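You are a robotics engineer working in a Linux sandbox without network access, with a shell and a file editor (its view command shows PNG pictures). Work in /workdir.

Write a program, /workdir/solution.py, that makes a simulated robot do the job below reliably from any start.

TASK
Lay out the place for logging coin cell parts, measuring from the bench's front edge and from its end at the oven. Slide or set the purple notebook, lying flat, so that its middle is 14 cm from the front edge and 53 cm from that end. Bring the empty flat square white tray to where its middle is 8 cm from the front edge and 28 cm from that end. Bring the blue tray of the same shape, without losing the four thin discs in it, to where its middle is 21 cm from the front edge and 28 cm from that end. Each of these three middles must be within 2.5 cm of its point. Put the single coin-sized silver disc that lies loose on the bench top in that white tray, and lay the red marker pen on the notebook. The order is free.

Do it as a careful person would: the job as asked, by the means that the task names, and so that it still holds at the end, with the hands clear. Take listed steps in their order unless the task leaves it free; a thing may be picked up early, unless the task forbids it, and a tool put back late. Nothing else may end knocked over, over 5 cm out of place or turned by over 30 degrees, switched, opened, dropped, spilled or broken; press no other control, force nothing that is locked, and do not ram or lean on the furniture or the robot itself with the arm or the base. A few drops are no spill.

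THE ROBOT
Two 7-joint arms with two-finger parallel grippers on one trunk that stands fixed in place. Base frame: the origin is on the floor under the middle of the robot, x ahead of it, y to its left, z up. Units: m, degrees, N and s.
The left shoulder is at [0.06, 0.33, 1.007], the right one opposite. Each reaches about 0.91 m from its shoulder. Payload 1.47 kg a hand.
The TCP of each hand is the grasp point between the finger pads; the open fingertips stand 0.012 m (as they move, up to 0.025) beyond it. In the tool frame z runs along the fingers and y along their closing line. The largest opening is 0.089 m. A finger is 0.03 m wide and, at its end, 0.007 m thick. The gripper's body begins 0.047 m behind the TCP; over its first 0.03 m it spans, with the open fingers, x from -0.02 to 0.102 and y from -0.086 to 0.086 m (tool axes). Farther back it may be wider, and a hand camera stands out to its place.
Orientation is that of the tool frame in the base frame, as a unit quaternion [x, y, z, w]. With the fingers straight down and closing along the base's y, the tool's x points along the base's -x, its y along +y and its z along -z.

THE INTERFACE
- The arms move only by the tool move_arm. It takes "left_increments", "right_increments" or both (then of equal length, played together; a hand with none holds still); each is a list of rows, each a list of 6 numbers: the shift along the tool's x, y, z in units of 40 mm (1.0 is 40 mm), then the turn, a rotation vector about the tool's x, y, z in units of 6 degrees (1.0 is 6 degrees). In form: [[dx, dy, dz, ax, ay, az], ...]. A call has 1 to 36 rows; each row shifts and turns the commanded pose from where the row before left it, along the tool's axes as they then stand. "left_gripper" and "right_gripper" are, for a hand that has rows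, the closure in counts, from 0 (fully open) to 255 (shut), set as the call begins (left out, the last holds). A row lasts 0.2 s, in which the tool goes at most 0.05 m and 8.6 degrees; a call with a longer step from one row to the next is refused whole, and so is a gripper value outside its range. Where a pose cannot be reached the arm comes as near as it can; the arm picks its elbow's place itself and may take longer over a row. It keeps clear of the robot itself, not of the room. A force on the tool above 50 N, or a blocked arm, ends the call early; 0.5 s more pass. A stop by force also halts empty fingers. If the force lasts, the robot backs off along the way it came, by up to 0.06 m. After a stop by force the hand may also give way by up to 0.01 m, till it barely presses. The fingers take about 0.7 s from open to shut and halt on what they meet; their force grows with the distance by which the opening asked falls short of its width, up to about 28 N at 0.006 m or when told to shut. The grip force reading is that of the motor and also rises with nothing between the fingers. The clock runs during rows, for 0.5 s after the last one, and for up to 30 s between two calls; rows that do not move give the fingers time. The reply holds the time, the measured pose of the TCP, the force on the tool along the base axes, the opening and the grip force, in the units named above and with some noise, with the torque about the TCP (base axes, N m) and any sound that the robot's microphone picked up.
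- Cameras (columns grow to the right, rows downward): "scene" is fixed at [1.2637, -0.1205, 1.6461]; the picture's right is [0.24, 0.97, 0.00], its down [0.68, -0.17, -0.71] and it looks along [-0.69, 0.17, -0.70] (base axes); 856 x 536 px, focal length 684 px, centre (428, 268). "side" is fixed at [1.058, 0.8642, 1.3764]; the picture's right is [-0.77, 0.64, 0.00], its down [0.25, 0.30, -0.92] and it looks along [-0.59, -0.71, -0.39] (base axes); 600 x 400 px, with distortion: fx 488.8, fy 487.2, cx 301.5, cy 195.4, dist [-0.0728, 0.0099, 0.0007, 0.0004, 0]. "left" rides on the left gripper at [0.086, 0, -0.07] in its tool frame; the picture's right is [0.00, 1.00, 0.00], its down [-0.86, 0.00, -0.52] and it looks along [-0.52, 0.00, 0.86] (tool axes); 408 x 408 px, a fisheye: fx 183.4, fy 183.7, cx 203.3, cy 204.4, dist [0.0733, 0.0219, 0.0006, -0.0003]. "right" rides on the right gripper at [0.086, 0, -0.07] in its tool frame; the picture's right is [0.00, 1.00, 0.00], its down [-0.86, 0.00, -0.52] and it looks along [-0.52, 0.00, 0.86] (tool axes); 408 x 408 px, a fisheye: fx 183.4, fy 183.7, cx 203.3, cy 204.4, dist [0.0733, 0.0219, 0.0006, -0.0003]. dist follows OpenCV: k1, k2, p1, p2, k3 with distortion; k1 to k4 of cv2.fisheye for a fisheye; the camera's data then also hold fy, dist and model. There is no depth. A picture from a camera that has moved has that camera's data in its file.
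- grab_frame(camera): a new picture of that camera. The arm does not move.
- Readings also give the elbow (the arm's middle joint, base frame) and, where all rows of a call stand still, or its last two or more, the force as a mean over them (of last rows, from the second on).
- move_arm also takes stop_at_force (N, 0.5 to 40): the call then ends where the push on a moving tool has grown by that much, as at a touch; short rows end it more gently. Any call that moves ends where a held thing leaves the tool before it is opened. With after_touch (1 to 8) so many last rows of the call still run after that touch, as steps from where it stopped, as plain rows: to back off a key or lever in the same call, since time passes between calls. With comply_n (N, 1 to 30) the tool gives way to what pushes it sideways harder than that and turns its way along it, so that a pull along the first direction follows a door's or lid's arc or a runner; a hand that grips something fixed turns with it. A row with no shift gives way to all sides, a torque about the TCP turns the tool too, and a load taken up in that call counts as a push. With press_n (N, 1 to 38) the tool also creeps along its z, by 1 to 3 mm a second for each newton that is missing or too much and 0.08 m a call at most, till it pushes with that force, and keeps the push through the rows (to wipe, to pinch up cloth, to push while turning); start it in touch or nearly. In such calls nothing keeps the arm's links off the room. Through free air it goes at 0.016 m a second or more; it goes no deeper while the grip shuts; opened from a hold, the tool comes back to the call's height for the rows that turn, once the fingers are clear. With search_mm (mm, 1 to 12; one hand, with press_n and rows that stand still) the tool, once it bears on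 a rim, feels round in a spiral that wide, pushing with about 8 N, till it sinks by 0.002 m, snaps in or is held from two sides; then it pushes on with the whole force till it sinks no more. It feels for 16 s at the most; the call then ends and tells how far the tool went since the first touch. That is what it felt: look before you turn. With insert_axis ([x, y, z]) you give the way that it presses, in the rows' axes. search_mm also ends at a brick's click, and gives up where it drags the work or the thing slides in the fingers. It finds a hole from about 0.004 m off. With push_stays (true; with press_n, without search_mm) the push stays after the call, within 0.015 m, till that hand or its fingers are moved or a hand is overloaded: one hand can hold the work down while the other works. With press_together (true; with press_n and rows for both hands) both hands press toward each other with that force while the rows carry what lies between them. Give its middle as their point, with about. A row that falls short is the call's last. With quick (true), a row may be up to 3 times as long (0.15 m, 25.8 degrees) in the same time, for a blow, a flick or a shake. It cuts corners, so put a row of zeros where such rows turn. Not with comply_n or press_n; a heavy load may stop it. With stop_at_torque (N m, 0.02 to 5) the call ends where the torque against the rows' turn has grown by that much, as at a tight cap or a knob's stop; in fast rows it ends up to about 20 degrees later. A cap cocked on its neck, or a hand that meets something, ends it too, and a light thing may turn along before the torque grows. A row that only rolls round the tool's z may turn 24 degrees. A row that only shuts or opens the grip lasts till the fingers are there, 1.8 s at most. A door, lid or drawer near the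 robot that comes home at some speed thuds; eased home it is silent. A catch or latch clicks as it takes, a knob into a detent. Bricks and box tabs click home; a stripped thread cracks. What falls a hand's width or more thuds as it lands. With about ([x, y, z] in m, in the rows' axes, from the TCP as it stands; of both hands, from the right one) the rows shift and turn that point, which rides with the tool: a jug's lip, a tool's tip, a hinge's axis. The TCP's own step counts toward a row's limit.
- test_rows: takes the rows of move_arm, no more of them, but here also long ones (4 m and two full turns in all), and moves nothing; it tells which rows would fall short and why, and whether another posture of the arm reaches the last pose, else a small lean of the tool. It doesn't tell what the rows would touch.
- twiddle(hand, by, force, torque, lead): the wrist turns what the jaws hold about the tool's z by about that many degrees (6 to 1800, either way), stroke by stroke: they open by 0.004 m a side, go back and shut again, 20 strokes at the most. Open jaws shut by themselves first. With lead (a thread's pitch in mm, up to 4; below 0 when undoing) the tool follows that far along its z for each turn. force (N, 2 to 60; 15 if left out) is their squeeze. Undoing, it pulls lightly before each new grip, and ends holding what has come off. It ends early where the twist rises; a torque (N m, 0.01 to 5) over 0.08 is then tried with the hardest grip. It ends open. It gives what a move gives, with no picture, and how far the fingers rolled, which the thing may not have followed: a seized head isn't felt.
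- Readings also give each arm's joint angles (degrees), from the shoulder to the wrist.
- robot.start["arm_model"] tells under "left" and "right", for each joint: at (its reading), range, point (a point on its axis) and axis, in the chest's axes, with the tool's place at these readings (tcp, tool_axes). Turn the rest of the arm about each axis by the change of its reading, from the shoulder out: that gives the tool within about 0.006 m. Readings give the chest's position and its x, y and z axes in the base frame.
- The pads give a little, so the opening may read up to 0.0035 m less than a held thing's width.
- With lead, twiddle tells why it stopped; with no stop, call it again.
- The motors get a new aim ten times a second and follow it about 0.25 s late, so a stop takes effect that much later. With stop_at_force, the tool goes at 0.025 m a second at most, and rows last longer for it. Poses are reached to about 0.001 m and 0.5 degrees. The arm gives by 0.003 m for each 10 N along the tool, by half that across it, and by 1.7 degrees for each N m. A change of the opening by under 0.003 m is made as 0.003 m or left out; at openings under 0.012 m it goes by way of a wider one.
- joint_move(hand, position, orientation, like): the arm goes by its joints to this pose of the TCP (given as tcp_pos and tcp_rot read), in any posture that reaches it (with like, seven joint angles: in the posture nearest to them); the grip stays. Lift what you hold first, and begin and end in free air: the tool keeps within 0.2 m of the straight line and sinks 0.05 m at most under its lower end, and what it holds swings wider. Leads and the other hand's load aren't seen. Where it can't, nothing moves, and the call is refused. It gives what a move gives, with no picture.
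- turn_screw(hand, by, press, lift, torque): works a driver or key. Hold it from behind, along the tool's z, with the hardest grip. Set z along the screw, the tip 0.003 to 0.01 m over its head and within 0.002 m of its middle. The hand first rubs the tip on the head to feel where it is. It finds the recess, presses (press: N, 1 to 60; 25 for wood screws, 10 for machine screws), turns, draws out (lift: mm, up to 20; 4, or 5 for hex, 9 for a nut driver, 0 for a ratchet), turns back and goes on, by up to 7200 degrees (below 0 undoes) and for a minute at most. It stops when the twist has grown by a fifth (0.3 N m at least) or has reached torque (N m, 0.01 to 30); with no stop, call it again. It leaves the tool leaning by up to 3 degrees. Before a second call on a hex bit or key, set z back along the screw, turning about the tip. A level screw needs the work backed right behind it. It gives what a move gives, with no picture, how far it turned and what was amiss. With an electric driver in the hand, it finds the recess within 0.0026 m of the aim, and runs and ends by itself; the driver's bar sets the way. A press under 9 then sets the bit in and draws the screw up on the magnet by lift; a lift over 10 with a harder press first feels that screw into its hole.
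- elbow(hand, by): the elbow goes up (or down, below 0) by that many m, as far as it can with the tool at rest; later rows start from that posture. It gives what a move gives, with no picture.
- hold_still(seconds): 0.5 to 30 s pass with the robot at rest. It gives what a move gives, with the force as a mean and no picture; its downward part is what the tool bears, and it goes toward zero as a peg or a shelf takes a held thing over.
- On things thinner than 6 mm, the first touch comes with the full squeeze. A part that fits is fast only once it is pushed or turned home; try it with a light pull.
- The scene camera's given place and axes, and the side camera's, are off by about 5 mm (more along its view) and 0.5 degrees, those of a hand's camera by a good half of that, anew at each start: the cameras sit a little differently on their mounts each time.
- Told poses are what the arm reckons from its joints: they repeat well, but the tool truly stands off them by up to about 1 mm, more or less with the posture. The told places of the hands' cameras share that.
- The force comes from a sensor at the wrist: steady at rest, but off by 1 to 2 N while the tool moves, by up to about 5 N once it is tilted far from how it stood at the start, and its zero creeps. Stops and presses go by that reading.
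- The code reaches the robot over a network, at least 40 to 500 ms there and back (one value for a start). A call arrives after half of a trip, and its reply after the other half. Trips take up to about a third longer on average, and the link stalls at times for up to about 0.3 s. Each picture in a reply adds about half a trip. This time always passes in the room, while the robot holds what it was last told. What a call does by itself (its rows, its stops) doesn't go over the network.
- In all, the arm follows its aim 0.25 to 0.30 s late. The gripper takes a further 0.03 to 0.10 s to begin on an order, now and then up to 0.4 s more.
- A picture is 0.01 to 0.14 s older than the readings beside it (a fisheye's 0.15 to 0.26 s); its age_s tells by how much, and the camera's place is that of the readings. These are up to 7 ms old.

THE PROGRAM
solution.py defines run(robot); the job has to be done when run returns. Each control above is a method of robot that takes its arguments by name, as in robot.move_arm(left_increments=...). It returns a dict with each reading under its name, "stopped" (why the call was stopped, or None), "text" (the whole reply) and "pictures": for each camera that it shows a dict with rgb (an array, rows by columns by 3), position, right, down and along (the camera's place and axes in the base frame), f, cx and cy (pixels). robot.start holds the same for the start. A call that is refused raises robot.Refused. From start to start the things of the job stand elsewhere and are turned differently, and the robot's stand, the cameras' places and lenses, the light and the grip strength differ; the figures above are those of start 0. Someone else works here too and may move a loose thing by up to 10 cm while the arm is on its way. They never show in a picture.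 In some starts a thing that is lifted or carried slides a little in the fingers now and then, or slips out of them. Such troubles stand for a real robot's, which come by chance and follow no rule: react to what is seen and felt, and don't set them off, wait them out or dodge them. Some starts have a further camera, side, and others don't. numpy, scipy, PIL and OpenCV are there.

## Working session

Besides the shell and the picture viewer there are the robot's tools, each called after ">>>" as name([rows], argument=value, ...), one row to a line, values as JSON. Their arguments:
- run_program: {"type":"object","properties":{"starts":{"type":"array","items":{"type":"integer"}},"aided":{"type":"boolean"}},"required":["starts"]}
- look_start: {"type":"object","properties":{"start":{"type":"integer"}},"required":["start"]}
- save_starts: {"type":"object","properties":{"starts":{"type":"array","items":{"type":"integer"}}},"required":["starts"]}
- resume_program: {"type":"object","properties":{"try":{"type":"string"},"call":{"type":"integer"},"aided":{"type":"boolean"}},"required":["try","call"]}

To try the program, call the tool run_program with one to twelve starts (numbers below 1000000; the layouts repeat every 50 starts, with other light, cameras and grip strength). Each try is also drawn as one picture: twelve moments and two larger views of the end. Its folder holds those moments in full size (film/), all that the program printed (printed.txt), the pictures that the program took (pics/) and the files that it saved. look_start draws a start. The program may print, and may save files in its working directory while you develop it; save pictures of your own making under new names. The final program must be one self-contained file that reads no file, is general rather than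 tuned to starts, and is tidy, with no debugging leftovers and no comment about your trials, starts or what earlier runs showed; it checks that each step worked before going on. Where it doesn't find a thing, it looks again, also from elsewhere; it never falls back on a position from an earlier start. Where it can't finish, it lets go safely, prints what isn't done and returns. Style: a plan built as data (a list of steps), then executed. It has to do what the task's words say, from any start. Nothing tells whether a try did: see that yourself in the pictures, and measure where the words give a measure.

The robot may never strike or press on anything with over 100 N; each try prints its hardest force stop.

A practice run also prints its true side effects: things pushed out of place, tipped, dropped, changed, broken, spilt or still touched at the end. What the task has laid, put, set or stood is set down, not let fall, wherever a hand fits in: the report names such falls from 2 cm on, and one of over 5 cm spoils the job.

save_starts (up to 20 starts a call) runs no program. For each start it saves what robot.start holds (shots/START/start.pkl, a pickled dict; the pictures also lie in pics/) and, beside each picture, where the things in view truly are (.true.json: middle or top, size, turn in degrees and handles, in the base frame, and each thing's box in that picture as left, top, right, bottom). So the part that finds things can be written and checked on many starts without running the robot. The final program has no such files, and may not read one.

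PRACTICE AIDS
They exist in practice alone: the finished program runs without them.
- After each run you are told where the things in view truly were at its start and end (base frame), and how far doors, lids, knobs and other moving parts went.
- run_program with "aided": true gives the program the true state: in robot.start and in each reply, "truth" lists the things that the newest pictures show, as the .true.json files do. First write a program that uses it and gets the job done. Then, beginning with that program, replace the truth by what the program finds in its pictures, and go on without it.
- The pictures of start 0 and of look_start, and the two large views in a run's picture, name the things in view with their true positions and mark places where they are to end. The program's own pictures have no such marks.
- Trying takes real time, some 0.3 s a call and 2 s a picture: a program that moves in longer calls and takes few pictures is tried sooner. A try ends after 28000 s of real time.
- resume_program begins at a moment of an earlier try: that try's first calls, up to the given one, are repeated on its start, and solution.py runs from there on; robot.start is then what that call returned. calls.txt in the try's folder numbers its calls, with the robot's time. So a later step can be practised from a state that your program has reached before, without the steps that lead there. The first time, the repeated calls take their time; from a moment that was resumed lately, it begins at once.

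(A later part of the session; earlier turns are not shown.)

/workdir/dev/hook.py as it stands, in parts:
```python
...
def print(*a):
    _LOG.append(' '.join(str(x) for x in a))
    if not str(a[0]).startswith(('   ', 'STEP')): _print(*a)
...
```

View /tmp/ends028.png

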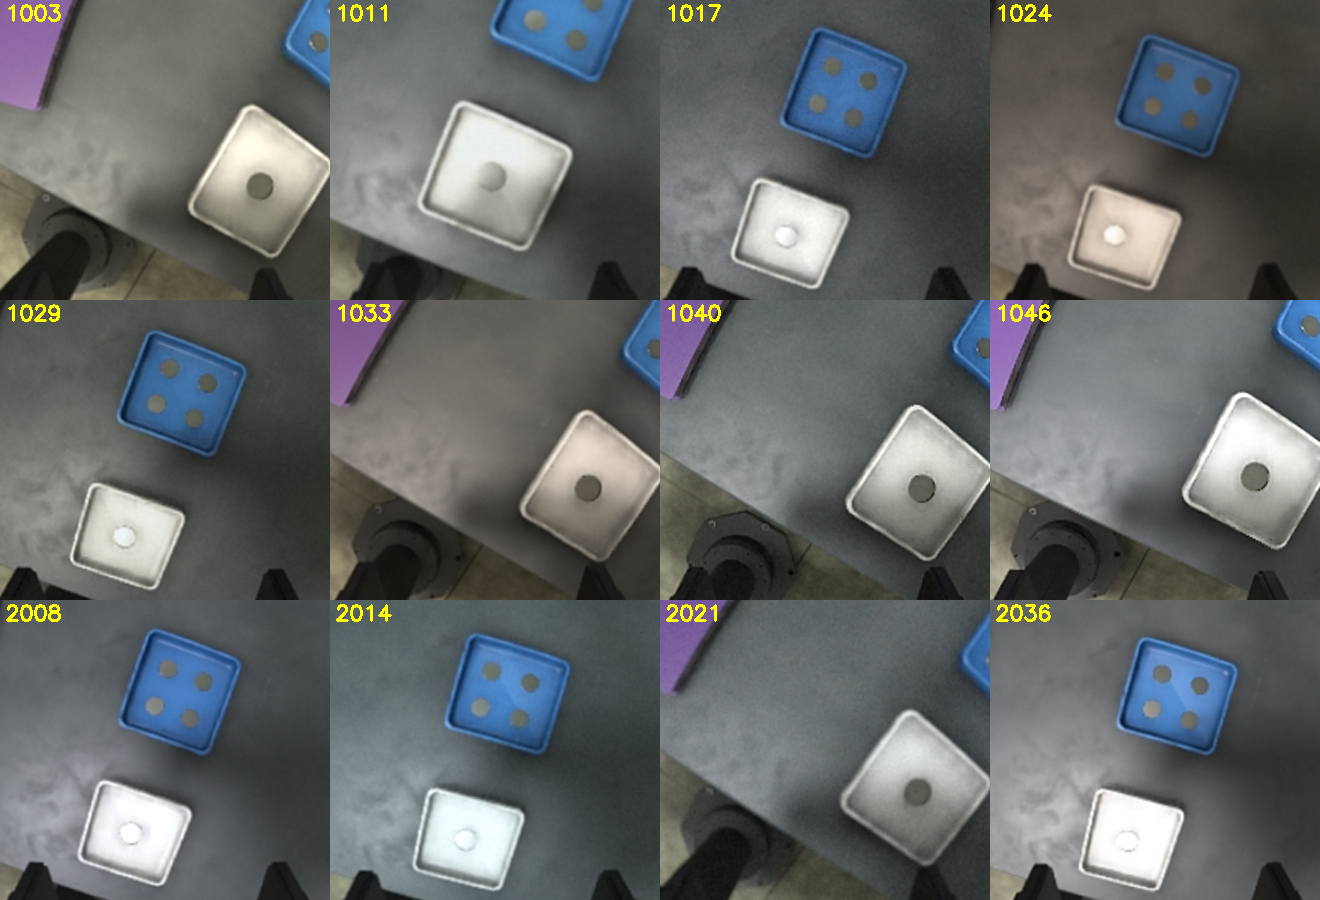

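>>> run_program(starts=[3001,3005,3007,3012,3016,3019,3022,3026,3031,3038,3042,3049])

```text
start 3001: the program ran to its end; ended at 250 s after 135 calls; force stops 0; side effects: none; picture: runs/029_start3001/film.png
truly, at the start (base frame, m): notebook middle [0.655, 0.518, 0.866], turned -90.0 degrees; front strip of the bench top [0.67, 0.65, 0.86], turned -90.0 degrees; cell parts tray middle [0.608, -0.206, 0.867], turned 115.0 degrees; cell parts tray middle [0.76, -0.235, 0.867], turned -101.0 degrees; coin cell can middle [0.79, -0.014, 0.861], turned 82.0 degrees; marker pen middle [0.691, -0.031, 0.869], turned -3.0 degrees
truly, at the end (base frame, m): notebook middle [0.672, 0.142, 0.866], turned -92.0 degrees; front strip of the bench top [0.67, 0.65, 0.86], turned -90.0 degrees; cell parts tray middle [0.613, -0.117, 0.867], turned 90.0 degrees; cell parts tray middle [0.74, -0.116, 0.867], turned -90.0 degrees; coin cell can middle [0.613, -0.114, 0.865], turned 93.0 degrees; marker pen middle [0.675, 0.138, 0.882], turned -2.0 degrees; coin cell spacer middle [0.724, -0.132, 0.864], turned -90.0 degrees; coin cell spacer middle [0.724, -0.099, 0.864], turned -90.0 degrees; coin cell spacer middle [0.755, -0.132, 0.864], turned -90.0 degrees
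truly, parts that move: mixer cup slides from 0 (shut) to 3 (open) mm: -0 at the start, -0 to -0 on the way, -0 at the end; top bench unit drawer slides from 0 (shut) to 475 (open) mm: 0 at the start, 0 to 0 on the way, 0 at the end; pellet press power button slides from 0 (shut) to 2 (open) mm: -0 at the start, -0 to -0 on the way, -0 at the end; pellet press release button slides from 0 (shut) to 2 (open) mm: -0 at the start, -0 to -0 on the way, -0 at the end; pellet press start button slides from 0 (shut) to 2 (open) mm: -0 at the start, -0 to -0 on the way, -0 at the end; stirrer plate heat dial turns from 270 (shut) to 0 (open) degrees: 270 at the start, 270 to 270 on the way, 270 at the end; stirrer plate stir dial turns from 0 (shut) to 180 (open) degrees: 0 at the start, 0 to 0 on the way, 0 at the end
notebook: the notebook is not where it was last seen
Done: everything is in its place.

start 3005: the program ran to its end; ended at 196 s after 124 calls; force stops 0; side effects: none; picture: runs/029_start3005/film.png
truly, at the start (base frame, m): notebook middle [0.593, 0.216, 0.866], turned -90.0 degrees; front strip of the bench top [0.57, 0.65, 0.86], turned -90.0 degrees; cell parts tray middle [0.483, -0.254, 0.867], turned -147.0 degrees; cell parts tray middle [0.648, -0.291, 0.867], turned 62.0 degrees; coin cell can middle [0.63, -0.02, 0.861], turned -90.0 degrees; marker pen middle [0.51, -0.015, 0.869], turned -15.0 degrees; coin cell spacer middle [0.627, -0.299, 0.864], turned 62.0 degrees; coin cell spacer middle [0.642, -0.27, 0.864], turned 62.0 degrees; coin cell spacer middle [0.654, -0.314, 0.864], turned 62.0 degrees; coin cell spacer middle [0.67, -0.284, 0.864], turned 62.0 degrees; mixer cup middle [0.82, -0.02, 0.942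], slid to -0.0 (shut 0.0, open 0.003)
truly, at the end (base frame, m): notebook middle [0.57, 0.139, 0.866], turned -89.0 degrees; front strip of the bench top [0.57, 0.65, 0.86], turned -90.0 degrees; cell parts tray middle [0.513, -0.12, 0.867], turned -180.0 degrees; cell parts tray middle [0.641, -0.115, 0.867], turned 1.0 degrees; coin cell can middle [0.513, -0.121, 0.865], turned -90.0 degrees; marker pen middle [0.574, 0.133, 0.882], turned 0.0 degrees; coin cell spacer middle [0.624, -0.131, 0.864], turned 1.0 degrees; coin cell spacer middle [0.624, -0.1, 0.864], turned 1.0 degrees; coin cell spacer middle [0.657, -0.131, 0.864], turned 1.0 degrees; coin cell spacer middle [0.657, -0.1, 0.864], turned 1.0 degrees; stirring rod middle [0.73, 0.2, 0.863], turned -88.0 degrees
truly, parts that move: mixer cup slides from 0 (shut) to 3 (open) mm: -0 at the start, -0 to -0 on the way, -0 at the end; stirrer plate heat dial turns from 270 (shut) to 0 (open) degrees: 270 at the start, 270 to 270 on the way, 270 at the end; stirrer plate stir dial turns from 0 (shut) to 180 (open) degrees: 0 at the start, 0 to 0 on the way, 0 at the end; top bench unit drawer slides from 0 (shut) to 475 (open) mm: 0 at the start, 0 to 0 on the way, 0 at the end; pellet press power button slides from 0 (shut) to 2 (open) mm: -0 at the start, -0 to -0 on the way, -0 at the end; pellet press release button slides from 0 (shut) to 2 (open) mm: -0 at the start, -0 to -0 on the way, -0 at the end; pellet press start button slides from 0 (shut) to 2 (open) mm: -0 at the start, -0 to -0 on the way, -0 at the end; pellet press guard door turns from 0 (shut) to 115 (open) degrees: 0 at the start, 0 to 0 on the way, 0 at the end
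white tray: the right hand has no proper hold (opening 0.0000 m)
Done: everything is in its place.

start 3007: the program ran to its end; ended at 233 s after 140 calls; force stops 1, the hardest at 50 N; side effects: none; picture: runs/029_start3007/film.png
truly, at the start (base frame, m): notebook middle [0.676, 0.4, 0.866], turned -90.0 degrees; front strip of the bench top [0.67, 0.7, 0.86], turned -90.0 degrees; cell parts tray middle [0.633, -0.172, 0.867], turned -175.0 degrees; cell parts tray middle [0.749, -0.187, 0.867], turned -163.0 degrees; coin cell can middle [0.772, 0.008, 0.861], turned 104.0 degrees; marker pen middle [0.61, 0.035, 0.869], turned -15.0 degrees
truly, at the end (base frame, m): notebook middle [0.677, 0.186, 0.866], turned -93.0 degrees; front strip of the bench top [0.67, 0.7, 0.86], turned -90.0 degrees; cell parts tray middle [0.611, -0.065, 0.867], turned -180.0 degrees; cell parts tray middle [0.741, -0.067, 0.867], turned -180.0 degrees; coin cell can middle [0.61, -0.065, 0.865], turned 107.0 degrees; marker pen middle [0.682, 0.185, 0.883], turned -3.0 degrees; coin cell spacer middle [0.725, -0.082, 0.864], turned -180.0 degrees
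truly, parts that move: mixer cup slides from 0 (shut) to 3 (open) mm: -0 at the start, -0 to -0 on the way, -0 at the end; stirrer plate heat dial turns from 270 (shut) to 0 (open) degrees: 270 at the start, 270 to 270 on the way, 270 at the end; stirrer plate stir dial turns from 0 (shut) to 180 (open) degrees: 0 at the start, 0 to 0 on the way, 0 at the end; top bench unit drawer slides from 0 (shut) to 475 (open) mm: 0 at the start, 0 to 0 on the way, 0 at the end; pellet press power button slides from 0 (shut) to 2 (open) mm: -0 at the start, -0 to -0 on the way, -0 at the end; pellet press release button slides from 0 (shut) to 2 (open) mm: -0 at the start, -0 to -0 on the way, -0 at the end; pellet press start button slides from 0 (shut) to 2 (open) mm: -0 at the start, -0 to -0 on the way, -0 at the end; pellet press guard door turns from 0 (shut) to 115 (open) degrees: 0 at the start, 0 to 0 on the way, 0 at the end
marker pen: the marker pen is not where it was last seen
silver disc: stopped in row 8 (left hand): the force on the tool passed its limit at 50 N (the readings are from after the stop); the commanded pose is now the measured one
Done: everything is in its place.

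start 3012: the program ran to its end; ended at 259 s after 176 calls; force stops 0; side effects: none; picture: runs/029_start3012/film.png
truly, at the start (base frame, m): notebook middle [0.603, 0.39, 0.866], turned -90.0 degrees; front strip of the bench top [0.57, 0.65, 0.86], turned -90.0 degrees; cell parts tray middle [0.497, -0.276, 0.867], turned 145.0 degrees; cell parts tray middle [0.632, -0.253, 0.867], turned 177.0 degrees; coin cell can middle [0.44, 0.14, 0.861], turned -74.0 degrees; marker pen middle [0.51, -0.015, 0.869], turned -15.0 degrees; coin cell spacer middle [0.617, -0.236, 0.864], turned 177.0 degrees; coin cell spacer middle [0.615, -0.267, 0.864], turned 177.0 degrees; coin cell spacer middle [0.65, -0.238, 0.864], turned 177.0 degrees; coin cell spacer middle [0.648, -0.269, 0.864], turned 177.0 degrees; stirring rod middle [0.73, 0.2, 0.863], turned -88.0 degrees
truly, at the end (base frame, m): notebook middle [0.572, 0.14, 0.866], turned -93.0 degrees; front strip of the bench top [0.57, 0.65, 0.86], turned -90.0 degrees; cell parts tray middle [0.511, -0.118, 0.867], turned -180.0 degrees; cell parts tray middle [0.639, -0.116, 0.867], turned -180.0 degrees; coin cell can middle [0.511, -0.118, 0.865], turned -73.0 degrees; marker pen middle [0.575, 0.133, 0.882], turned -3.0 degrees; coin cell spacer middle [0.623, -0.134, 0.864], turned -179.0 degrees; coin cell spacer middle [0.623, -0.101, 0.864], turned -180.0 degrees; coin cell spacer middle [0.656, -0.132, 0.864], turned -180.0 degrees; coin cell spacer middle [0.656, -0.101, 0.864], turned -180.0 degrees; stirring rod middle [0.73, 0.2, 0.863], turned -88.0 degrees
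truly, parts that move: mixer cup slides from 0 (shut) to 3 (open) mm: -0 at the start, -0 to -0 on the way, -0 at the end; stirrer plate heat dial turns from 270 (shut) to 0 (open) degrees: 270 at the start, 270 to 270 on the way, 270 at the end; stirrer plate stir dial turns from 0 (shut) to 180 (open) degrees: 0 at the start, 0 to 0 on the way, 0 at the end; top bench unit drawer slides from 0 (shut) to 475 (open) mm: 0 at the start, 0 to 0 on the way, 0 at the end; pellet press power button slides from 0 (shut) to 2 (open) mm: -0 at the start, -0 to -0 on the way, -0 at the end; pellet press release button slides from 0 (shut) to 2 (open) mm: -0 at the start, -0 to -0 on the way, -0 at the end; pellet press start button slides from 0 (shut) to 2 (open) mm: -0 at the start, -0 to -0 on the way, -0 at the end; pellet press guard door turns from 0 (shut) to 115 (open) degrees: 0 at the start, 0 to 0 on the way, 0 at the end
notebook: stopped in row 1 (left hand): the held thing left the tool; the commanded pose is now the measured one
white tray: the right hand has no proper hold (opening 0.0000 m)
Done: everything is in its place.

start 3016: the program ran to its end; ended at 248 s after 136 calls; force stops 0; side effects: none; picture: runs/029_start3016/film.png
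truly, at the start (base frame, m): notebook middle [0.61, 0.555, 0.866], turned -90.0 degrees; front strip of the bench top [0.62, 0.7, 0.86], turned -90.0 degrees; cell parts tray middle [0.569, -0.231, 0.867], turned 69.0 degrees; cell parts tray middle [0.68, -0.19, 0.867], turned -90.0 degrees; coin cell can middle [0.71, 0.002, 0.861], turned -159.0 degrees; marker pen middle [0.56, 0.035, 0.869], turned -15.0 degrees; coin cell spacer middle [0.664, -0.173, 0.864], turned -90.0 degrees; coin cell spacer middle [0.664, -0.206, 0.864], turned -90.0 degrees
truly, at the end (base frame, m): notebook middle [0.627, 0.187, 0.866], turned -90.0 degrees; front strip of the bench top [0.62, 0.7, 0.86], turned -90.0 degrees; cell parts tray middle [0.562, -0.067, 0.867], turned 90.0 degrees; cell parts tray middle [0.69, -0.068, 0.867], turned -90.0 degrees; coin cell can middle [0.559, -0.071, 0.865], turned -160.0 degrees; marker pen middle [0.631, 0.182, 0.882], turned 0.0 degrees; coin cell spacer middle [0.675, -0.084, 0.864], turned -91.0 degrees; stirring rod middle [0.78, 0.25, 0.863], turned -88.0 degrees; coin cell spacer middle [0.706, -0.084, 0.864], turned -91.0 degrees; coin cell spacer middle [0.676, -0.051, 0.864], turned -91.0 degrees; coin cell spacer middle [0.706, -0.051, 0.864], turned -91.0 degrees
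truly, parts that move: mixer cup slides from 0 (shut) to 3 (open) mm: -0 at the start, -0 to -0 on the way, -0 at the end; stirrer plate heat dial turns from 270 (shut) to 0 (open) degrees: 270 at the start, 270 to 270 on the way, 270 at the end; stirrer plate stir dial turns from 0 (shut) to 180 (open) degrees: 0 at the start, 0 to 0 on the way, 0 at the end; top bench unit drawer slides from 0 (shut) to 475 (open) mm: 0 at the start, 0 to 0 on the way, 0 at the end; pellet press power button slides from 0 (shut) to 2 (open) mm: -0 at the start, -0 to -0 on the way, -0 at the end; pellet press release button slides from 0 (shut) to 2 (open) mm: -0 at the start, -0 to -0 on the way, -0 at the end; pellet press start button slides from 0 (shut) to 2 (open) mm: -0 at the start, -0 to -0 on the way, -0 at the end; pellet press guard door turns from 0 (shut) to 115 (open) degrees: 0 at the start, 0 to 0 on the way, 0 at the end
Done: everything is in its place.

start 3019: the program ran to its end; ended at 227 s after 135 calls; force stops 0; side effects: none; picture: runs/029_start3019/film.png
truly, at the start (base frame, m): notebook middle [0.583, 0.498, 0.866], turned -90.0 degrees; front strip of the bench top [0.62, 0.7, 0.86], turned -90.0 degrees; cell parts tray middle [0.534, -0.169, 0.867], turned -176.0 degrees; cell parts tray middle [0.69, -0.205, 0.867], turned 18.0 degrees; coin cell can middle [0.725, 0.028, 0.861], turned -39.0 degrees; marker pen middle [0.539, 0.027, 0.869], turned -164.0 degrees; stirring rod middle [0.78, 0.25, 0.863], turned -88.0 degrees; coin cell spacer middle [0.669, -0.196, 0.864], turned 18.0 degrees; coin cell spacer middle [0.679, -0.226, 0.864], turned 18.0 degrees; coin cell spacer middle [0.7, -0.186, 0.864], turned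 18.0 degrees
truly, at the end (base frame, m): notebook middle [0.627, 0.19, 0.866], turned -88.0 degrees; front strip of the bench top [0.62, 0.7, 0.86], turned -90.0 degrees; cell parts tray middle [0.567, -0.069, 0.867], turned 180.0 degrees; cell parts tray middle [0.694, -0.07, 0.867], turned 90.0 degrees; coin cell can middle [0.569, -0.069, 0.865], turned -46.0 degrees; marker pen middle [0.632, 0.188, 0.882], turned -178.0 degrees; coin cell spacer middle [0.679, -0.087, 0.864], turned 91.0 degrees; stirring rod middle [0.78, 0.25, 0.863], turned -88.0 degrees; coin cell spacer middle [0.71, -0.087, 0.864], turned 91.0 degrees; coin cell spacer middle [0.679, -0.054, 0.864], turned 91.0 degrees; coin cell spacer middle [0.71, -0.054, 0.864], turned 91.0 degrees
truly, parts that move: mixer cup slides from 0 (shut) to 3 (open) mm: -0 at the start, -0 to -0 on the way, -0 at the end; stirrer plate heat dial turns from 270 (shut) to 0 (open) degrees: 270 at the start, 270 to 270 on the way, 270 at the end; stirrer plate stir dial turns from 0 (shut) to 180 (open) degrees: 0 at the start, 0 to 0 on the way, 0 at the end; top bench unit drawer slides from 0 (shut) to 475 (open) mm: 0 at the start, 0 to 0 on the way, 0 at the end; pellet press power button slides from 0 (shut) to 2 (open) mm: -0 at the start, -0 to -0 on the way, -0 at the end; pellet press release button slides from 0 (shut) to 2 (open) mm: -0 at the start, -0 to -0 on the way, -0 at the end; pellet press start button slides from 0 (shut) to 2 (open) mm: -0 at the start, -0 to -0 on the way, -0 at the end; pellet press guard door turns from 0 (shut) to 115 (open) degrees: 0 at the start, 0 to 0 on the way, 0 at the end
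Done: everything is in its place.

start 3022: the program ran to its end; ended at 250 s after 138 calls; force stops 0; side effects: none; picture: runs/029_start3022/film.png
truly, at the start (base frame, m): notebook middle [0.613, 0.222, 0.866], turned -90.0 degrees; front strip of the bench top [0.67, 0.7, 0.86], turned -90.0 degrees; cell parts tray middle [0.597, -0.161, 0.867], turned 103.0 degrees; cell parts tray middle [0.798, -0.178, 0.867], turned 98.0 degrees; coin cell can middle [0.781, 0.0, 0.861], turned 101.0 degrees; marker pen middle [0.687, 0.004, 0.869], turned 2.0 degrees
truly, at the end (base frame, m): notebook middle [0.67, 0.186, 0.866], turned -92.0 degrees; front strip of the bench top [0.67, 0.7, 0.86], turned -90.0 degrees; cell parts tray middle [0.611, -0.069, 0.867], turned 90.0 degrees; cell parts tray middle [0.741, -0.07, 0.867], turned 90.0 degrees; coin cell can middle [0.612, -0.068, 0.865], turned 103.0 degrees; marker pen middle [0.673, 0.181, 0.882], turned -1.0 degrees; coin cell spacer middle [0.726, -0.086, 0.864], turned 90.0 degrees
truly, parts that move: mixer cup slides from 0 (shut) to 3 (open) mm: -0 at the start, -0 to -0 on the way, -0 at the end; stirrer plate heat dial turns from 270 (shut) to 0 (open) degrees: 270 at the start, 270 to 270 on the way, 270 at the end; stirrer plate stir dial turns from 0 (shut) to 180 (open) degrees: 0 at the start, 0 to 0 on the way, 0 at the end; top bench unit drawer slides from 0 (shut) to 475 (open) mm: 0 at the start, 0 to 0 on the way, 0 at the end; pellet press power button slides from 0 (shut) to 2 (open) mm: -0 at the start, -0 to -0 on the way, -0 at the end; pellet press release button slides from 0 (shut) to 2 (open) mm: -0 at the start, -0 to -0 on the way, -0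 at the end; pellet press start button slides from 0 (shut) to 2 (open) mm: -0 at the start, -0 to -0 on the way, -0 at the end; pellet press guard door turns from 0 (shut) to 115 (open) degrees: 0 at the start, 0 to 0 on the way, 0 at the end
marker pen: the marker pen is not where it was last seen
Done: everything is in its place.

start 3026: the program ran to its end; ended at 260 s after 141 calls; force stops 0; side effects: none; picture: runs/029_start3026/film.png
truly, at the start (base frame, m): notebook middle [0.649, 0.248, 0.866], turned -90.0 degrees; front strip of the bench top [0.67, 0.65, 0.86], turned -90.0 degrees; cell parts tray middle [0.591, -0.218, 0.867], turned 11.0 degrees; cell parts tray middle [0.742, -0.213, 0.867], turned -6.0 degrees; coin cell can middle [0.79, -0.007, 0.861], turned 12.0 degrees; marker pen middle [0.61, -0.015, 0.869], turned -15.0 degrees; coin cell spacer middle [0.727, -0.196, 0.864], turned -6.0 degrees; coin cell spacer middle [0.723, -0.227, 0.864], turned -6.0 degrees; teaspoon middle [0.84, 0.78, 0.867], turned -86.0 degrees
truly, at the end (base frame, m): notebook middle [0.667, 0.138, 0.866], turned -86.0 degrees; front strip of the bench top [0.67, 0.65, 0.86], turned -90.0 degrees; cell parts tray middle [0.61, -0.116, 0.867], turned 0.0 degrees; cell parts tray middle [0.739, -0.115, 0.867], turned 1.0 degrees; coin cell can middle [0.61, -0.112, 0.865], turned 25.0 degrees; marker pen middle [0.67, 0.135, 0.882], turned 4.0 degrees; coin cell spacer middle [0.723, -0.132, 0.864], turned 1.0 degrees; coin cell spacer middle [0.722, -0.101, 0.864], turned 1.0 degrees; coin cell spacer middle [0.756, -0.132, 0.864], turned 1.0 degrees
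truly, parts that move: mixer cup slides from 0 (shut) to 3 (open) mm: -0 at the start, -0 to -0 on the way, -0 at the end; stirrer plate heat dial turns from 270 (shut) to 0 (open) degrees: 270 at the start, 270 to 270 on the way, 270 at the end; stirrer plate stir dial turns from 0 (shut) to 180 (open) degrees: 0 at the start, 0 to 0 on the way, 0 at the end; top bench unit drawer slides from 0 (shut) to 475 (open) mm: 0 at the start, 0 to 0 on the way, 0 at the end; pellet press power button slides from 0 (shut) to 2 (open) mm: -0 at the start, -0 to -0 on the way, -0 at the end; pellet press release button slides from 0 (shut) to 2 (open) mm: -0 at the start, -0 to -0 on the way, -0 at the end; pellet press start button slides from 0 (shut) to 2 (open) mm: -0 at the start, -0 to -0 on the way, -0 at the end; pellet press guard door turns from 0 (shut) to 115 (open) degrees: 0 at the start, 0 to 0 on the way, 0 at the end
marker pen: the left hand has no proper hold (opening 0.0000 m)
Done: everything is in its place.

start 3031: the program ran to its end; ended at 242 s after 139 calls; force stops 0; side effects: none; picture: runs/029_start3031/film.png
truly, at the start (base frame, m): notebook middle [0.522, 0.397, 0.866], turned -90.0 degrees; front strip of the bench top [0.57, 0.6, 0.86], turned -90.0 degrees; cell parts tray middle [0.465, -0.281, 0.867], turned -79.0 degrees; cell parts tray middle [0.688, -0.297, 0.867], turned -70.0 degrees; coin cell can middle [0.695, -0.058, 0.861], turned -67.0 degrees; marker pen middle [0.524, -0.088, 0.869], turned -1.0 degrees; coin cell spacer middle [0.667, -0.287, 0.864], turned -70.0 degrees; coin cell spacer middle [0.678, -0.318, 0.864], turned -70.0 degrees; coin cell spacer middle [0.696, -0.276, 0.864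], turned -70.0 degrees; coin cell spacer middle [0.707, -0.307, 0.864], turned -70.0 degrees; stirring rod middle [0.73, 0.15, 0.863], turned -88.0 degrees
truly, at the end (base frame, m): notebook middle [0.574, 0.091, 0.866], turned -92.0 degrees; front strip of the bench top [0.57, 0.6, 0.86], turned -90.0 degrees; cell parts tray middle [0.511, -0.168, 0.867], turned -90.0 degrees; cell parts tray middle [0.641, -0.167, 0.867], turned -90.0 degrees; coin cell can middle [0.51, -0.167, 0.865], turned -62.0 degrees; marker pen middle [0.579, 0.085, 0.882], turned -1.0 degrees; coin cell spacer middle [0.624, -0.184, 0.864], turned -90.0 degrees; coin cell spacer middle [0.625, -0.151, 0.864], turned -90.0 degrees; coin cell spacer middle [0.655, -0.184, 0.864], turned -90.0 degrees; coin cell spacer middle [0.656, -0.151, 0.864], turned -90.0 degrees; stirring rod middle [0.73, 0.15, 0.863], turned -88.0 degrees
truly, parts that move: mixer cup slides from 0 (shut) to 3 (open) mm: -0 at the start, -0 to -0 on the way, -0 at the end; stirrer plate heat dial turns from 270 (shut) to 0 (open) degrees: 270 at the start, 270 to 270 on the way, 270 at the end; top bench unit drawer slides from 0 (shut) to 475 (open) mm: 0 at the start, 0 to 0 on the way, 0 at the end; stirrer plate stir dial turns from 0 (shut) to 180 (open) degrees: 0 at the start, 0 to 0 on the way, 0 at the end; pellet press power button slides from 0 (shut) to 2 (open) mm: -0 at the start, -0 to -0 on the way, -0 at the end; pellet press release button slides from 0 (shut) to 2 (open) mm: -0 at the start, -0 to -0 on the way, -0 at the end; pellet press start button slides from 0 (shut) to 2 (open) mm: -0 at the start, -0 to -0 on the way, -0 at the end; pellet press guard door turns from 0 (shut) to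 115 (open) degrees: 0 at the start, 0 to 0 on the way, 0 at the end
notebook: the notebook is not where it was last seen
Done: everything is in its place.

start 3038: the program ran to its end; ended at 198 s after 136 calls; force stops 0; side effects: none; picture: runs/029_start3038/film.png
truly, at the start (base frame, m): notebook middle [0.544, 0.475, 0.866], turned -90.0 degrees; front strip of the bench top [0.57, 0.65, 0.86], turned -90.0 degrees; cell parts tray middle [0.463, -0.242, 0.867], turned 87.0 degrees; cell parts tray middle [0.612, -0.259, 0.867], turned -28.0 degrees; coin cell can middle [0.445, -0.12, 0.861], turned -86.0 degrees; marker pen middle [0.551, -0.023, 0.869], turned -169.0 degrees; coin cell spacer middle [0.589, -0.265, 0.864], turned -28.0 degrees; coin cell spacer middle [0.604, -0.238, 0.864], turned -28.0 degrees; coin cell spacer middle [0.619, -0.281, 0.864], turned -28.0 degrees; coin cell spacer middle [0.633, -0.253, 0.864], turned -28.0 degrees
truly, at the end (base frame, m): notebook middle [0.574, 0.134, 0.866], turned -88.0 degrees; front strip of the bench top [0.57, 0.65, 0.86], turned -90.0 degrees; cell parts tray middle [0.513, -0.118, 0.867], turned 90.0 degrees; cell parts tray middle [0.642, -0.12, 0.867], turned 0.0 degrees; coin cell can middle [0.513, -0.115, 0.865], turned -86.0 degrees; marker pen middle [0.579, 0.132, 0.882], turned -179.0 degrees; coin cell spacer middle [0.625, -0.136, 0.864], turned 0.0 degrees; coin cell spacer middle [0.625, -0.105, 0.864], turned 0.0 degrees; coin cell spacer middle [0.658, -0.136, 0.864], turned 0.0 degrees; coin cell spacer middle [0.658, -0.105, 0.864], turned 0.0 degrees; stirring rod middle [0.73, 0.2, 0.863], turned -88.0 degrees
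truly, parts that move: mixer cup slides from 0 (shut) to 3 (open) mm: -0 at the start, -0 to -0 on the way, -0 at the end; stirrer plate heat dial turns from 270 (shut) to 0 (open) degrees: 270 at the start, 270 to 270 on the way, 270 at the end; stirrer plate stir dial turns from 0 (shut) to 180 (open) degrees: 0 at the start, 0 to 0 on the way, 0 at the end; top bench unit drawer slides from 0 (shut) to 475 (open) mm: 0 at the start, 0 to 0 on the way, 0 at the end; pellet press power button slides from 0 (shut) to 2 (open) mm: -0 at the start, -0 to -0 on the way, -0 at the end; pellet press release button slides from 0 (shut) to 2 (open) mm: -0 at the start, -0 to -0 on the way, -0 at the end; pellet press start button slides from 0 (shut) to 2 (open) mm: -0 at the start, -0 to -0 on the way, -0 at the end
Done: everything is in its place.

start 3042: the program ran to its end; ended at 239 s after 141 calls; force stops 0; side effects: none; picture: runs/029_start3042/film.png
truly, at the start (base frame, m): notebook middle [0.611, 0.333, 0.866], turned -90.0 degrees; front strip of the bench top [0.67, 0.65, 0.86], turned -90.0 degrees; cell parts tray middle [0.579, -0.237, 0.867], turned -161.0 degrees; cell parts tray middle [0.697, -0.256, 0.867], turned -1.0 degrees; coin cell can middle [0.782, -0.041, 0.861], turned 71.0 degrees; marker pen middle [0.633, -0.026, 0.869], turned -178.0 degrees; coin cell spacer middle [0.68, -0.241, 0.864], turned -1.0 degrees; stirring rod middle [0.83, 0.2, 0.863], turned -88.0 degrees; coin cell spacer middle [0.68, -0.272, 0.864], turned -1.0 degrees
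truly, at the end (base frame, m): notebook middle [0.676, 0.135, 0.866], turned -92.0 degrees; front strip of the bench top [0.67, 0.65, 0.86], turned -90.0 degrees; cell parts tray middle [0.611, -0.119, 0.867], turned -180.0 degrees; cell parts tray middle [0.74, -0.118, 0.867], turned 0.0 degrees; coin cell can middle [0.611, -0.119, 0.865], turned 68.0 degrees; marker pen middle [0.681, 0.132, 0.882], turned 178.0 degrees; coin cell spacer middle [0.723, -0.134, 0.864], turned 1.0 degrees; coin cell spacer middle [0.723, -0.103, 0.864], turned 0.0 degrees; coin cell spacer middle [0.756, -0.133, 0.864], turned 0.0 degrees; coin cell spacer middle [0.755, -0.102, 0.864], turned 0.0 degrees
truly, parts that move: mixer cup slides from 0 (shut) to 3 (open) mm: -0 at the start, -0 to -0 on the way, -0 at the end; stirrer plate heat dial turns from 270 (shut) to 0 (open) degrees: 270 at the start, 270 to 270 on the way, 270 at the end; stirrer plate stir dial turns from 0 (shut) to 180 (open) degrees: 0 at the start, 0 to 0 on the way, 0 at the end; top bench unit drawer slides from 0 (shut) to 475 (open) mm: 0 at the start, 0 to 0 on the way, 0 at the end; pellet press power button slides from 0 (shut) to 2 (open) mm: -0 at the start, -0 to -0 on the way, -0 at the end; pellet press release button slides from 0 (shut) to 2 (open) mm: -0 at the start, -0 to -0 on the way, -0 at the end; pellet press start button slides from 0 (shut) to 2 (open) mm: -0 at the start, -0 to -0 on the way, -0 at the end
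notebook: the notebook is not squarely under the fingers
Done: everything is in its place.

start 3049: the program ran to its end; ended at 230 s after 146 calls; force stops 0; side effects: none; picture: runs/029_start3049/film.png
truly, at the start (base frame, m): notebook middle [0.606, 0.465, 0.866], turned -90.0 degrees; front strip of the bench top [0.67, 0.65, 0.86], turned -90.0 degrees; cell parts tray middle [0.575, -0.242, 0.867], turned 108.0 degrees; cell parts tray middle [0.736, -0.275, 0.867], turned 25.0 degrees; coin cell can middle [0.791, -0.036, 0.861], turned 114.0 degrees; marker pen middle [0.649, -0.017, 0.869], turned -7.0 degrees
truly, at the end (base frame, m): notebook middle [0.674, 0.14, 0.866], turned -80.0 degrees; front strip of the bench top [0.67, 0.65, 0.86], turned -90.0 degrees; cell parts tray middle [0.609, -0.118, 0.867], turned 90.0 degrees; cell parts tray middle [0.741, -0.118, 0.867], turned 90.0 degrees; coin cell can middle [0.611, -0.113, 0.865], turned 114.0 degrees; marker pen middle [0.68, 0.135, 0.882], turned 9.0 degrees; coin cell spacer middle [0.726, -0.135, 0.864], turned 90.0 degrees; coin cell spacer middle [0.726, -0.102, 0.864], turned 90.0 degrees; coin cell spacer middle [0.757, -0.134, 0.864], turned 90.0 degrees
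truly, parts that move: mixer cup slides from 0 (shut) to 3 (open) mm: -0 at the start, -0 to -0 on the way, -0 at the end; stirrer plate heat dial turns from 270 (shut) to 0 (open) degrees: 270 at the start, 270 to 270 on the way, 270 at the end; top bench unit drawer slides from 0 (shut) to 475 (open) mm: 0 at the start, 0 to 0 on the way, 0 at the end; pellet press power button slides from 0 (shut) to 2 (open) mm: -0 at the start, -0 to -0 on the way, -0 at the end; pellet press release button slides from 0 (shut) to 2 (open) mm: -0 at the start, -0 to -0 on the way, -0 at the end; pellet press start button slides from 0 (shut) to 2 (open) mm: -0 at the start, -0 to -0 on the way, -0 at the end; pellet press guard door turns from 0 (shut) to 115 (open) degrees: 0 at the start, 0 to 0 on the way, 0 at the end; second bench unit drawer slides from 0 (shut) to 475 (open) mm: 0 at the start, 0 to 0 on the way, 0 at the end
white tray: the fingers met something on their way down
Done: everything is in its place.
```

```bash
cd /workdir && ls runs/029_start3007 runs/029_start3007/film; sed -n 82,112p runs/029_start3007/calls.txt | cut -c1-200; ls runs/029_start3007/pics | grep png | tr '\n' ' '
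```

```text
runs/029_start3007:
calls.txt
film
film.png
pics
printed.txt
solution.py

runs/029_start3007/film:
00_0s.png
01_20s.png
02_35s.png
03_55s.png
04_74s.png
05_88s.png
06_110s.png
07_125s.png
08_150s.png
09_179s.png
10_198s.png
11_233s.png
82 138.4 s move_arm
83 138.4 s grab_frame
84 142.4 s move_arm
85 145.4 s move_arm
86 145.4 s grab_frame
87 149.9 s move_arm
88 149.9 s grab_frame
89 152.6 s move_arm
90 153.8 s move_arm
91 156.4 s move_arm
92 156.5 s grab_frame
93 158.1 s move_arm
94 162.0 s move_arm
95 162.1 s grab_frame
96 163.7 s move_arm
97 166.8 s move_arm
98 168.1 s move_arm
99 169.5 s move_arm
100 170.6 s move_arm
101 170.7 s grab_frame
102 174.8 s move_arm
103 178.7 s move_arm
104 178.8 s grab_frame
105 180.0 s move_arm
106 181.2 s move_arm
107 185.7 s move_arm
108 185.8 s grab_frame
109 187.0 s move_arm
110 188.2 s move_arm
111 190.0 s move_arm
112 190.1 s grab_frame
000_left.png 000_right.png 000_scene.png 000_side.png 005_right.png 007_right.png 010_right.png 014_left.png 016_left.png 020_right.png 027_right.png 031_left.png 034_left.png 039_left.png 042_left.png 046_left.png 049_left.png 058_left.png 061_left.png 065_right.png 069_left.png 074_left.png 079_left.png 084_left.png 088_right.png 093_right.png 102_right.png 106_left.png 109_left.png 113_left.png 117_left.png 124_left.png 128_right.png 132_right.png 137_right.png 142_right.png 145_right.png 149_right.png 158_right.png 162_left.png 165_right.png 167_right.png 
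```

View /workdir/runs/029_start3007/film.png

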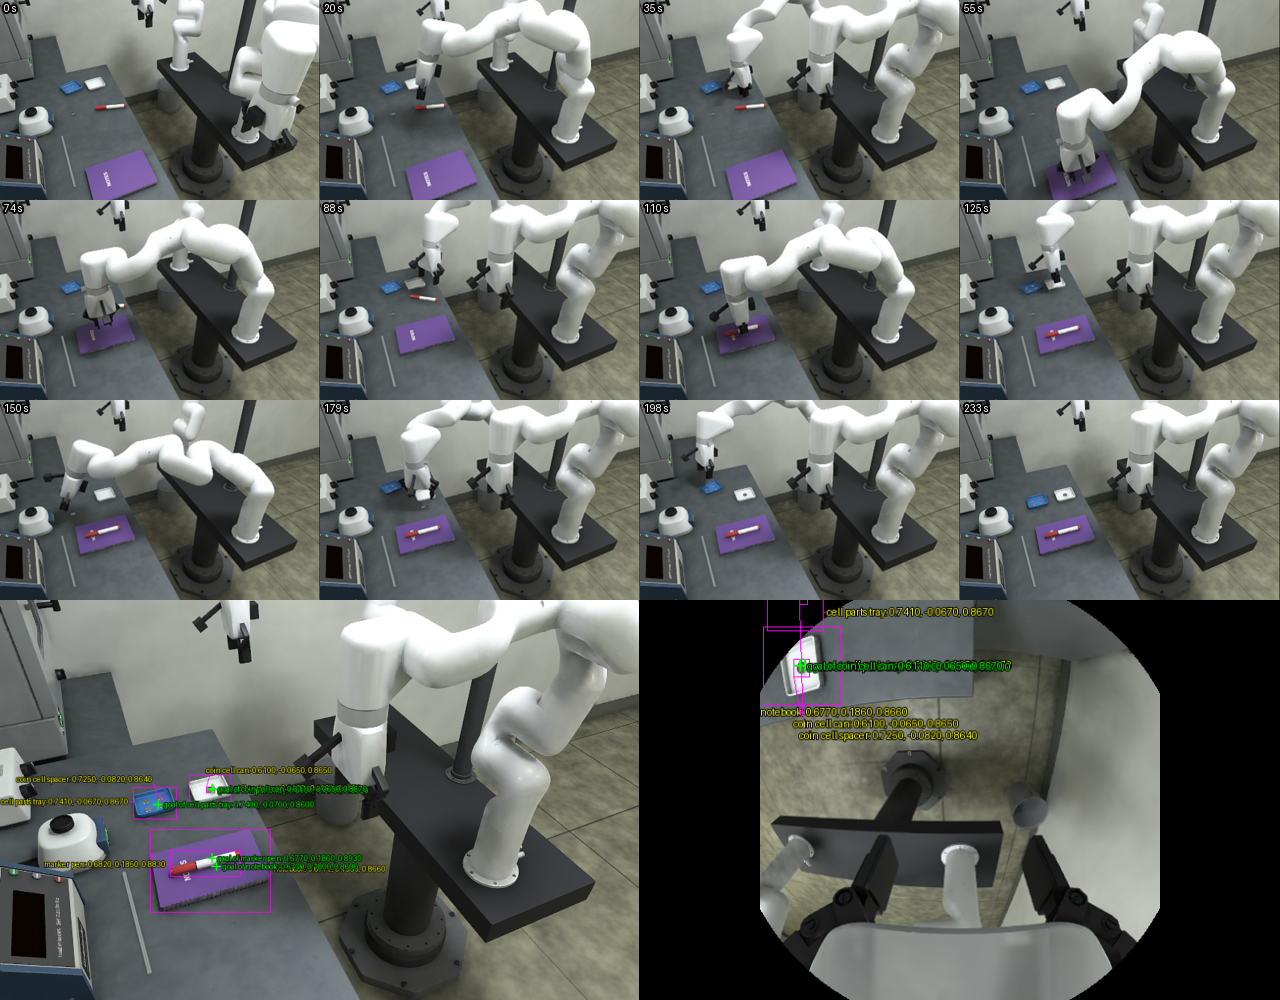

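```bash
cd /workdir && python3 - <<'E'
import cv2,numpy as np,json
ims=[]
for n in ('109','113','117','124'):
    im=cv2.imread(f'runs/029_start3007/pics/{n}_left.png'); j=json.load(open(f'runs/029_start3007/pics/{n}_left.json'))
    print(n,j['position'],j['along'])
    cv2.putText(im,n,(5,20),0,0.7,(0,255,255),2); ims.append(im)
cv2.imwrite('/tmp/s3007.png',cv2.resize(np.vstack([np.hstack(ims[:2]),np.hstack(ims[2:])]),None,fx=1.3,fy=1.3))
E
cat > solution.py <<'E'
def run(robot):
    s=robot.start
    print(s['text'])
E
```

```text
109 [0.8246, -0.0104, 1.0404] [-0.1013, 0.0396, -0.9941]
113 [0.8237, -0.0112, 0.9876] [-0.1006, 0.0393, -0.9941]
117 [0.7419, -0.0068, 0.9878] [-0.0929, 0.0467, -0.9946]
124 [0.7133, 0.006, 1.0512] [-0.2438, 0.1217, -0.9622]
```

View /tmp/s3007.png

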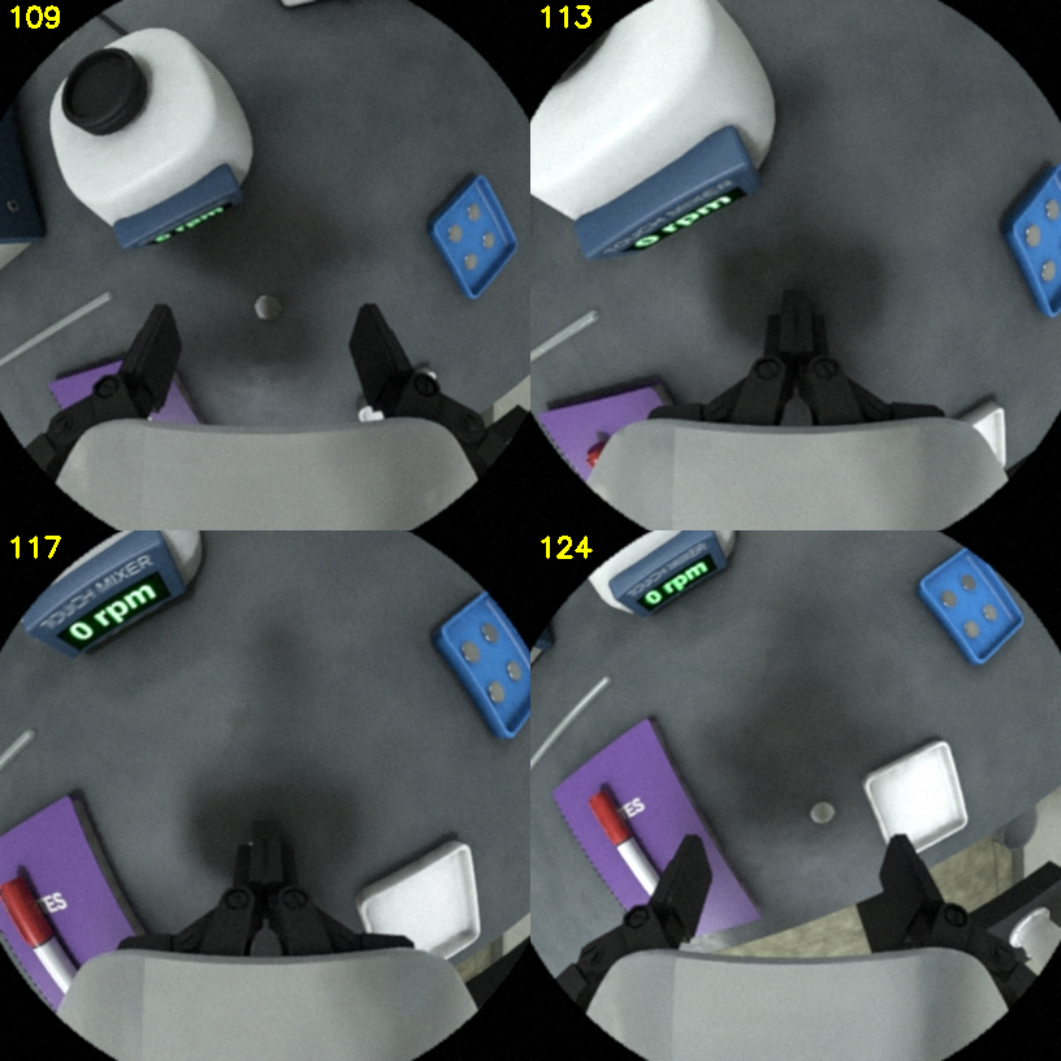

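>>> resume_program(try="029_start3007", call=97, aided=true)

```text
start 3007: the program ran to its end; ended at 167 s after 0 calls; force stops 1, the hardest at 50 N; side effects: cell can1 is still touched; picture: runs/030_start3007/film.png
truly, at the start (base frame, m): notebook middle [0.676, 0.4, 0.866], turned -90.0 degrees; front strip of the bench top [0.67, 0.7, 0.86], turned -90.0 degrees; cell parts tray middle [0.633, -0.172, 0.867], turned -175.0 degrees; cell parts tray middle [0.749, -0.187, 0.867], turned -163.0 degrees; coin cell can middle [0.772, 0.008, 0.861], turned 104.0 degrees; marker pen middle [0.61, 0.035, 0.869], turned -15.0 degrees
truly, at the end (base frame, m): notebook middle [0.677, 0.186, 0.866], turned -93.0 degrees; front strip of the bench top [0.67, 0.7, 0.86], turned -90.0 degrees; cell parts tray middle [0.611, -0.065, 0.867], turned -180.0 degrees; cell parts tray middle [0.749, -0.187, 0.867], turned -163.0 degrees; coin cell can middle [0.64, 0.014, 0.861], turned 106.0 degrees; marker pen middle [0.682, 0.185, 0.883], turned -3.0 degrees; coin cell spacer middle [0.729, -0.176, 0.864], turned -163.0 degrees; coin cell spacer middle [0.761, -0.167, 0.864], turned -163.0 degrees; coin cell spacer middle [0.738, -0.206, 0.864], turned -163.0 degrees; coin cell spacer middle [0.77, -0.197, 0.864], turned -163.0 degrees; top bench unit drawer middle [0.8, 0.0, 0.688], slid to 0.0 (shut 0.0, open 0.475); vortex mixer middle [0.917, 0.03, 0.897], turned -90.0 degrees; mixer cup middle [0.92, 0.03, 0.942], slid to -0.0 (shut 0.0, open 0.003); stirring rod middle [0.83, 0.25, 0.863], turned -88.0 degrees; pellet press power button middle [0.93, 0.195, 0.955], slid to -0.0 (shut 0.0, open 0.002); second bench unit drawer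 middle [0.8, 0.0, 0.566], slid to 0.0 (shut 0.0, open 0.475)
truly, parts that move: mixer cup slides from 0 (shut) to 3 (open) mm: -0 at the start, -0 to -0 on the way, -0 at the end; stirrer plate heat dial turns from 270 (shut) to 0 (open) degrees: 270 at the start, 270 to 270 on the way, 270 at the end; stirrer plate stir dial turns from 0 (shut) to 180 (open) degrees: 0 at the start, 0 to 0 on the way, 0 at the end; top bench unit drawer slides from 0 (shut) to 475 (open) mm: 0 at the start, 0 to 0 on the way, 0 at the end; pellet press power button slides from 0 (shut) to 2 (open) mm: -0 at the start, -0 to -0 on the way, -0 at the end; pellet press release button slides from 0 (shut) to 2 (open) mm: -0 at the start, -0 to -0 on the way, -0 at the end; pellet press start button slides from 0 (shut) to 2 (open) mm: -0 at the start, -0 to -0 on the way, -0 at the end; pellet press guard door turns from 0 (shut) to 115 (open) degrees: 0 at the start, 0 to 0 on the way, 0 at the end
time_s: 166.8
left_tcp_pos: [0.6381, 0.0155, 0.8881]
left_tcp_rot: [0.955, -0.203, 0.21, 0.046]
left_wrist_force: [0.4, -0.1, 1.1]
left_wrist_torque: [-0.01, 0.05, -0.01]
left_grip_width: 0.0
left_finger_force: 21.3
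left_joint angles: [21.6, 26.5, 7.7, 104.6, -11.5, 24.8, 13.2]
left_elbow: [0.2221, 0.2581, 1.2459]
right_tcp_pos: [0.4348, -0.3283, 1.083]
right_tcp_rot: [1.0, 0.0, -0.001, 0.002]
right_wrist_force: [0.1, 0.0, -0.6]
right_wrist_torque: [-0.01, 0.01, 0.0]
right_grip_width: 0.0888
right_finger_force: 0.0
right_joint angles: [5.3, -20.0, -4.0, 117.9, -1.6, 82.1, 1.7]
right_elbow: [0.009, -0.3381, 1.3001]
left joints allow a turn about the tool's z of: [220.0, -210.0]
chest position: [-0.0002, 0.0, 1.007]
chest axes: [[1.0, 0.0, 0.0], [0.0, 1.0, 0.0], [0.0, 0.0, 1.0]]
stops so far: 1, the hardest at 50 N
stopped in row 8 (left hand): the force on the tool passed its limit at 50 N (the readings are from after the stop); the commanded pose is now the measured one
```

>>> resume_program(try="029_start3007", call=96)

```text
start 3007: the program ran to its end; ended at 164 s after 0 calls; force stops 0; side effects: cell can1 is still touched; picture: runs/031_start3007/film.png
truly, at the start (base frame, m): notebook middle [0.676, 0.4, 0.866], turned -90.0 degrees; front strip of the bench top [0.67, 0.7, 0.86], turned -90.0 degrees; cell parts tray middle [0.633, -0.172, 0.867], turned -175.0 degrees; cell parts tray middle [0.749, -0.187, 0.867], turned -163.0 degrees; coin cell can middle [0.772, 0.008, 0.861], turned 104.0 degrees; marker pen middle [0.61, 0.035, 0.869], turned -15.0 degrees
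truly, at the end (base frame, m): notebook middle [0.677, 0.186, 0.866], turned -93.0 degrees; front strip of the bench top [0.67, 0.7, 0.86], turned -90.0 degrees; cell parts tray middle [0.611, -0.065, 0.867], turned -180.0 degrees; cell parts tray middle [0.749, -0.187, 0.867], turned -163.0 degrees; coin cell can middle [0.699, 0.011, 0.861], turned 104.0 degrees; marker pen middle [0.682, 0.185, 0.883], turned -3.0 degrees; coin cell spacer middle [0.761, -0.167, 0.864], turned -163.0 degrees; coin cell spacer middle [0.729, -0.176, 0.864], turned -163.0 degrees; vortex mixer middle [0.917, 0.03, 0.897], turned -90.0 degrees; coin cell spacer middle [0.77, -0.197, 0.864], turned -163.0 degrees; coin cell spacer middle [0.738, -0.206, 0.864], turned -163.0 degrees; top bench unit drawer middle [0.8, 0.0, 0.688], slid to 0.0 (shut 0.0, open 0.475); mixer cup middle [0.92, 0.03, 0.942], slid to -0.0 (shut 0.0, open 0.003); stirring rod middle [0.83, 0.25, 0.863], turned -88.0 degrees; pellet press power button middle [0.93, 0.195, 0.955], slid to -0.0 (shut 0.0, open 0.002); pellet press release button middle [0.957, 0.195, 0.976], slid to -0.0 (shut 0.0, open 0.002)
truly, parts that move: mixer cup slides from 0 (shut) to 3 (open) mm: -0 at the start, -0 to -0 on the way, -0 at the end; stirrer plate heat dial turns from 270 (shut) to 0 (open) degrees: 270 at the start, 270 to 270 on the way, 270 at the end; stirrer plate stir dial turns from 0 (shut) to 180 (open) degrees: 0 at the start, 0 to 0 on the way, 0 at the end; top bench unit drawer slides from 0 (shut) to 475 (open) mm: 0 at the start, 0 to 0 on the way, 0 at the end; pellet press power button slides from 0 (shut) to 2 (open) mm: -0 at the start, -0 to -0 on the way, -0 at the end; pellet press release button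 slides from 0 (shut) to 2 (open) mm: -0 at the start, -0 to -0 on the way, -0 at the end; pellet press start button slides from 0 (shut) to 2 (open) mm: -0 at the start, -0 to -0 on the way, -0 at the end; pellet press guard door turns from 0 (shut) to 115 (open) degrees: 0 at the start, 0 to 0 on the way, 0 at the end
time_s: 163.7
left_tcp_pos: [0.6973, 0.0122, 0.888]
left_tcp_rot: [0.955, -0.203, 0.211, 0.046]
left_wrist_force: [1.4, 0.6, 3.9]
left_mean force: [1.49, 0.44, 3.89]
left_wrist_torque: [0.02, 0.01, -0.01]
left_grip_width: 0.0
left_finger_force: 20.8
left_joint angles: [19.9, 36.3, 8.2, 88.9, -10.4, 30.5, 9.4]
left_elbow: [0.2599, 0.249, 1.2122]
right_tcp_pos: [0.4347, -0.3283, 1.0829]
right_tcp_rot: [1.0, 0.0, -0.001, 0.002]
right_wrist_force: [0.2, -0.1, -0.4]
right_mean force: [0.23, 0.01, -0.38]
right_wrist_torque: [0.0, 0.04, 0.0]
right_grip_width: 0.0888
right_finger_force: 0.0
right_joint angles: [5.3, -20.0, -4.0, 117.9, -1.6, 82.1, 1.7]
right_elbow: [0.009, -0.338, 1.3]
left joints allow a turn about the tool's z of: [210.0, -200.0]
chest position: [-0.0003, 0.0, 1.007]
chest axes: [[1.0, 0.0, 0.0001], [0.0, 1.0, 0.0], [-0.0001, 0.0, 1.0]]
```

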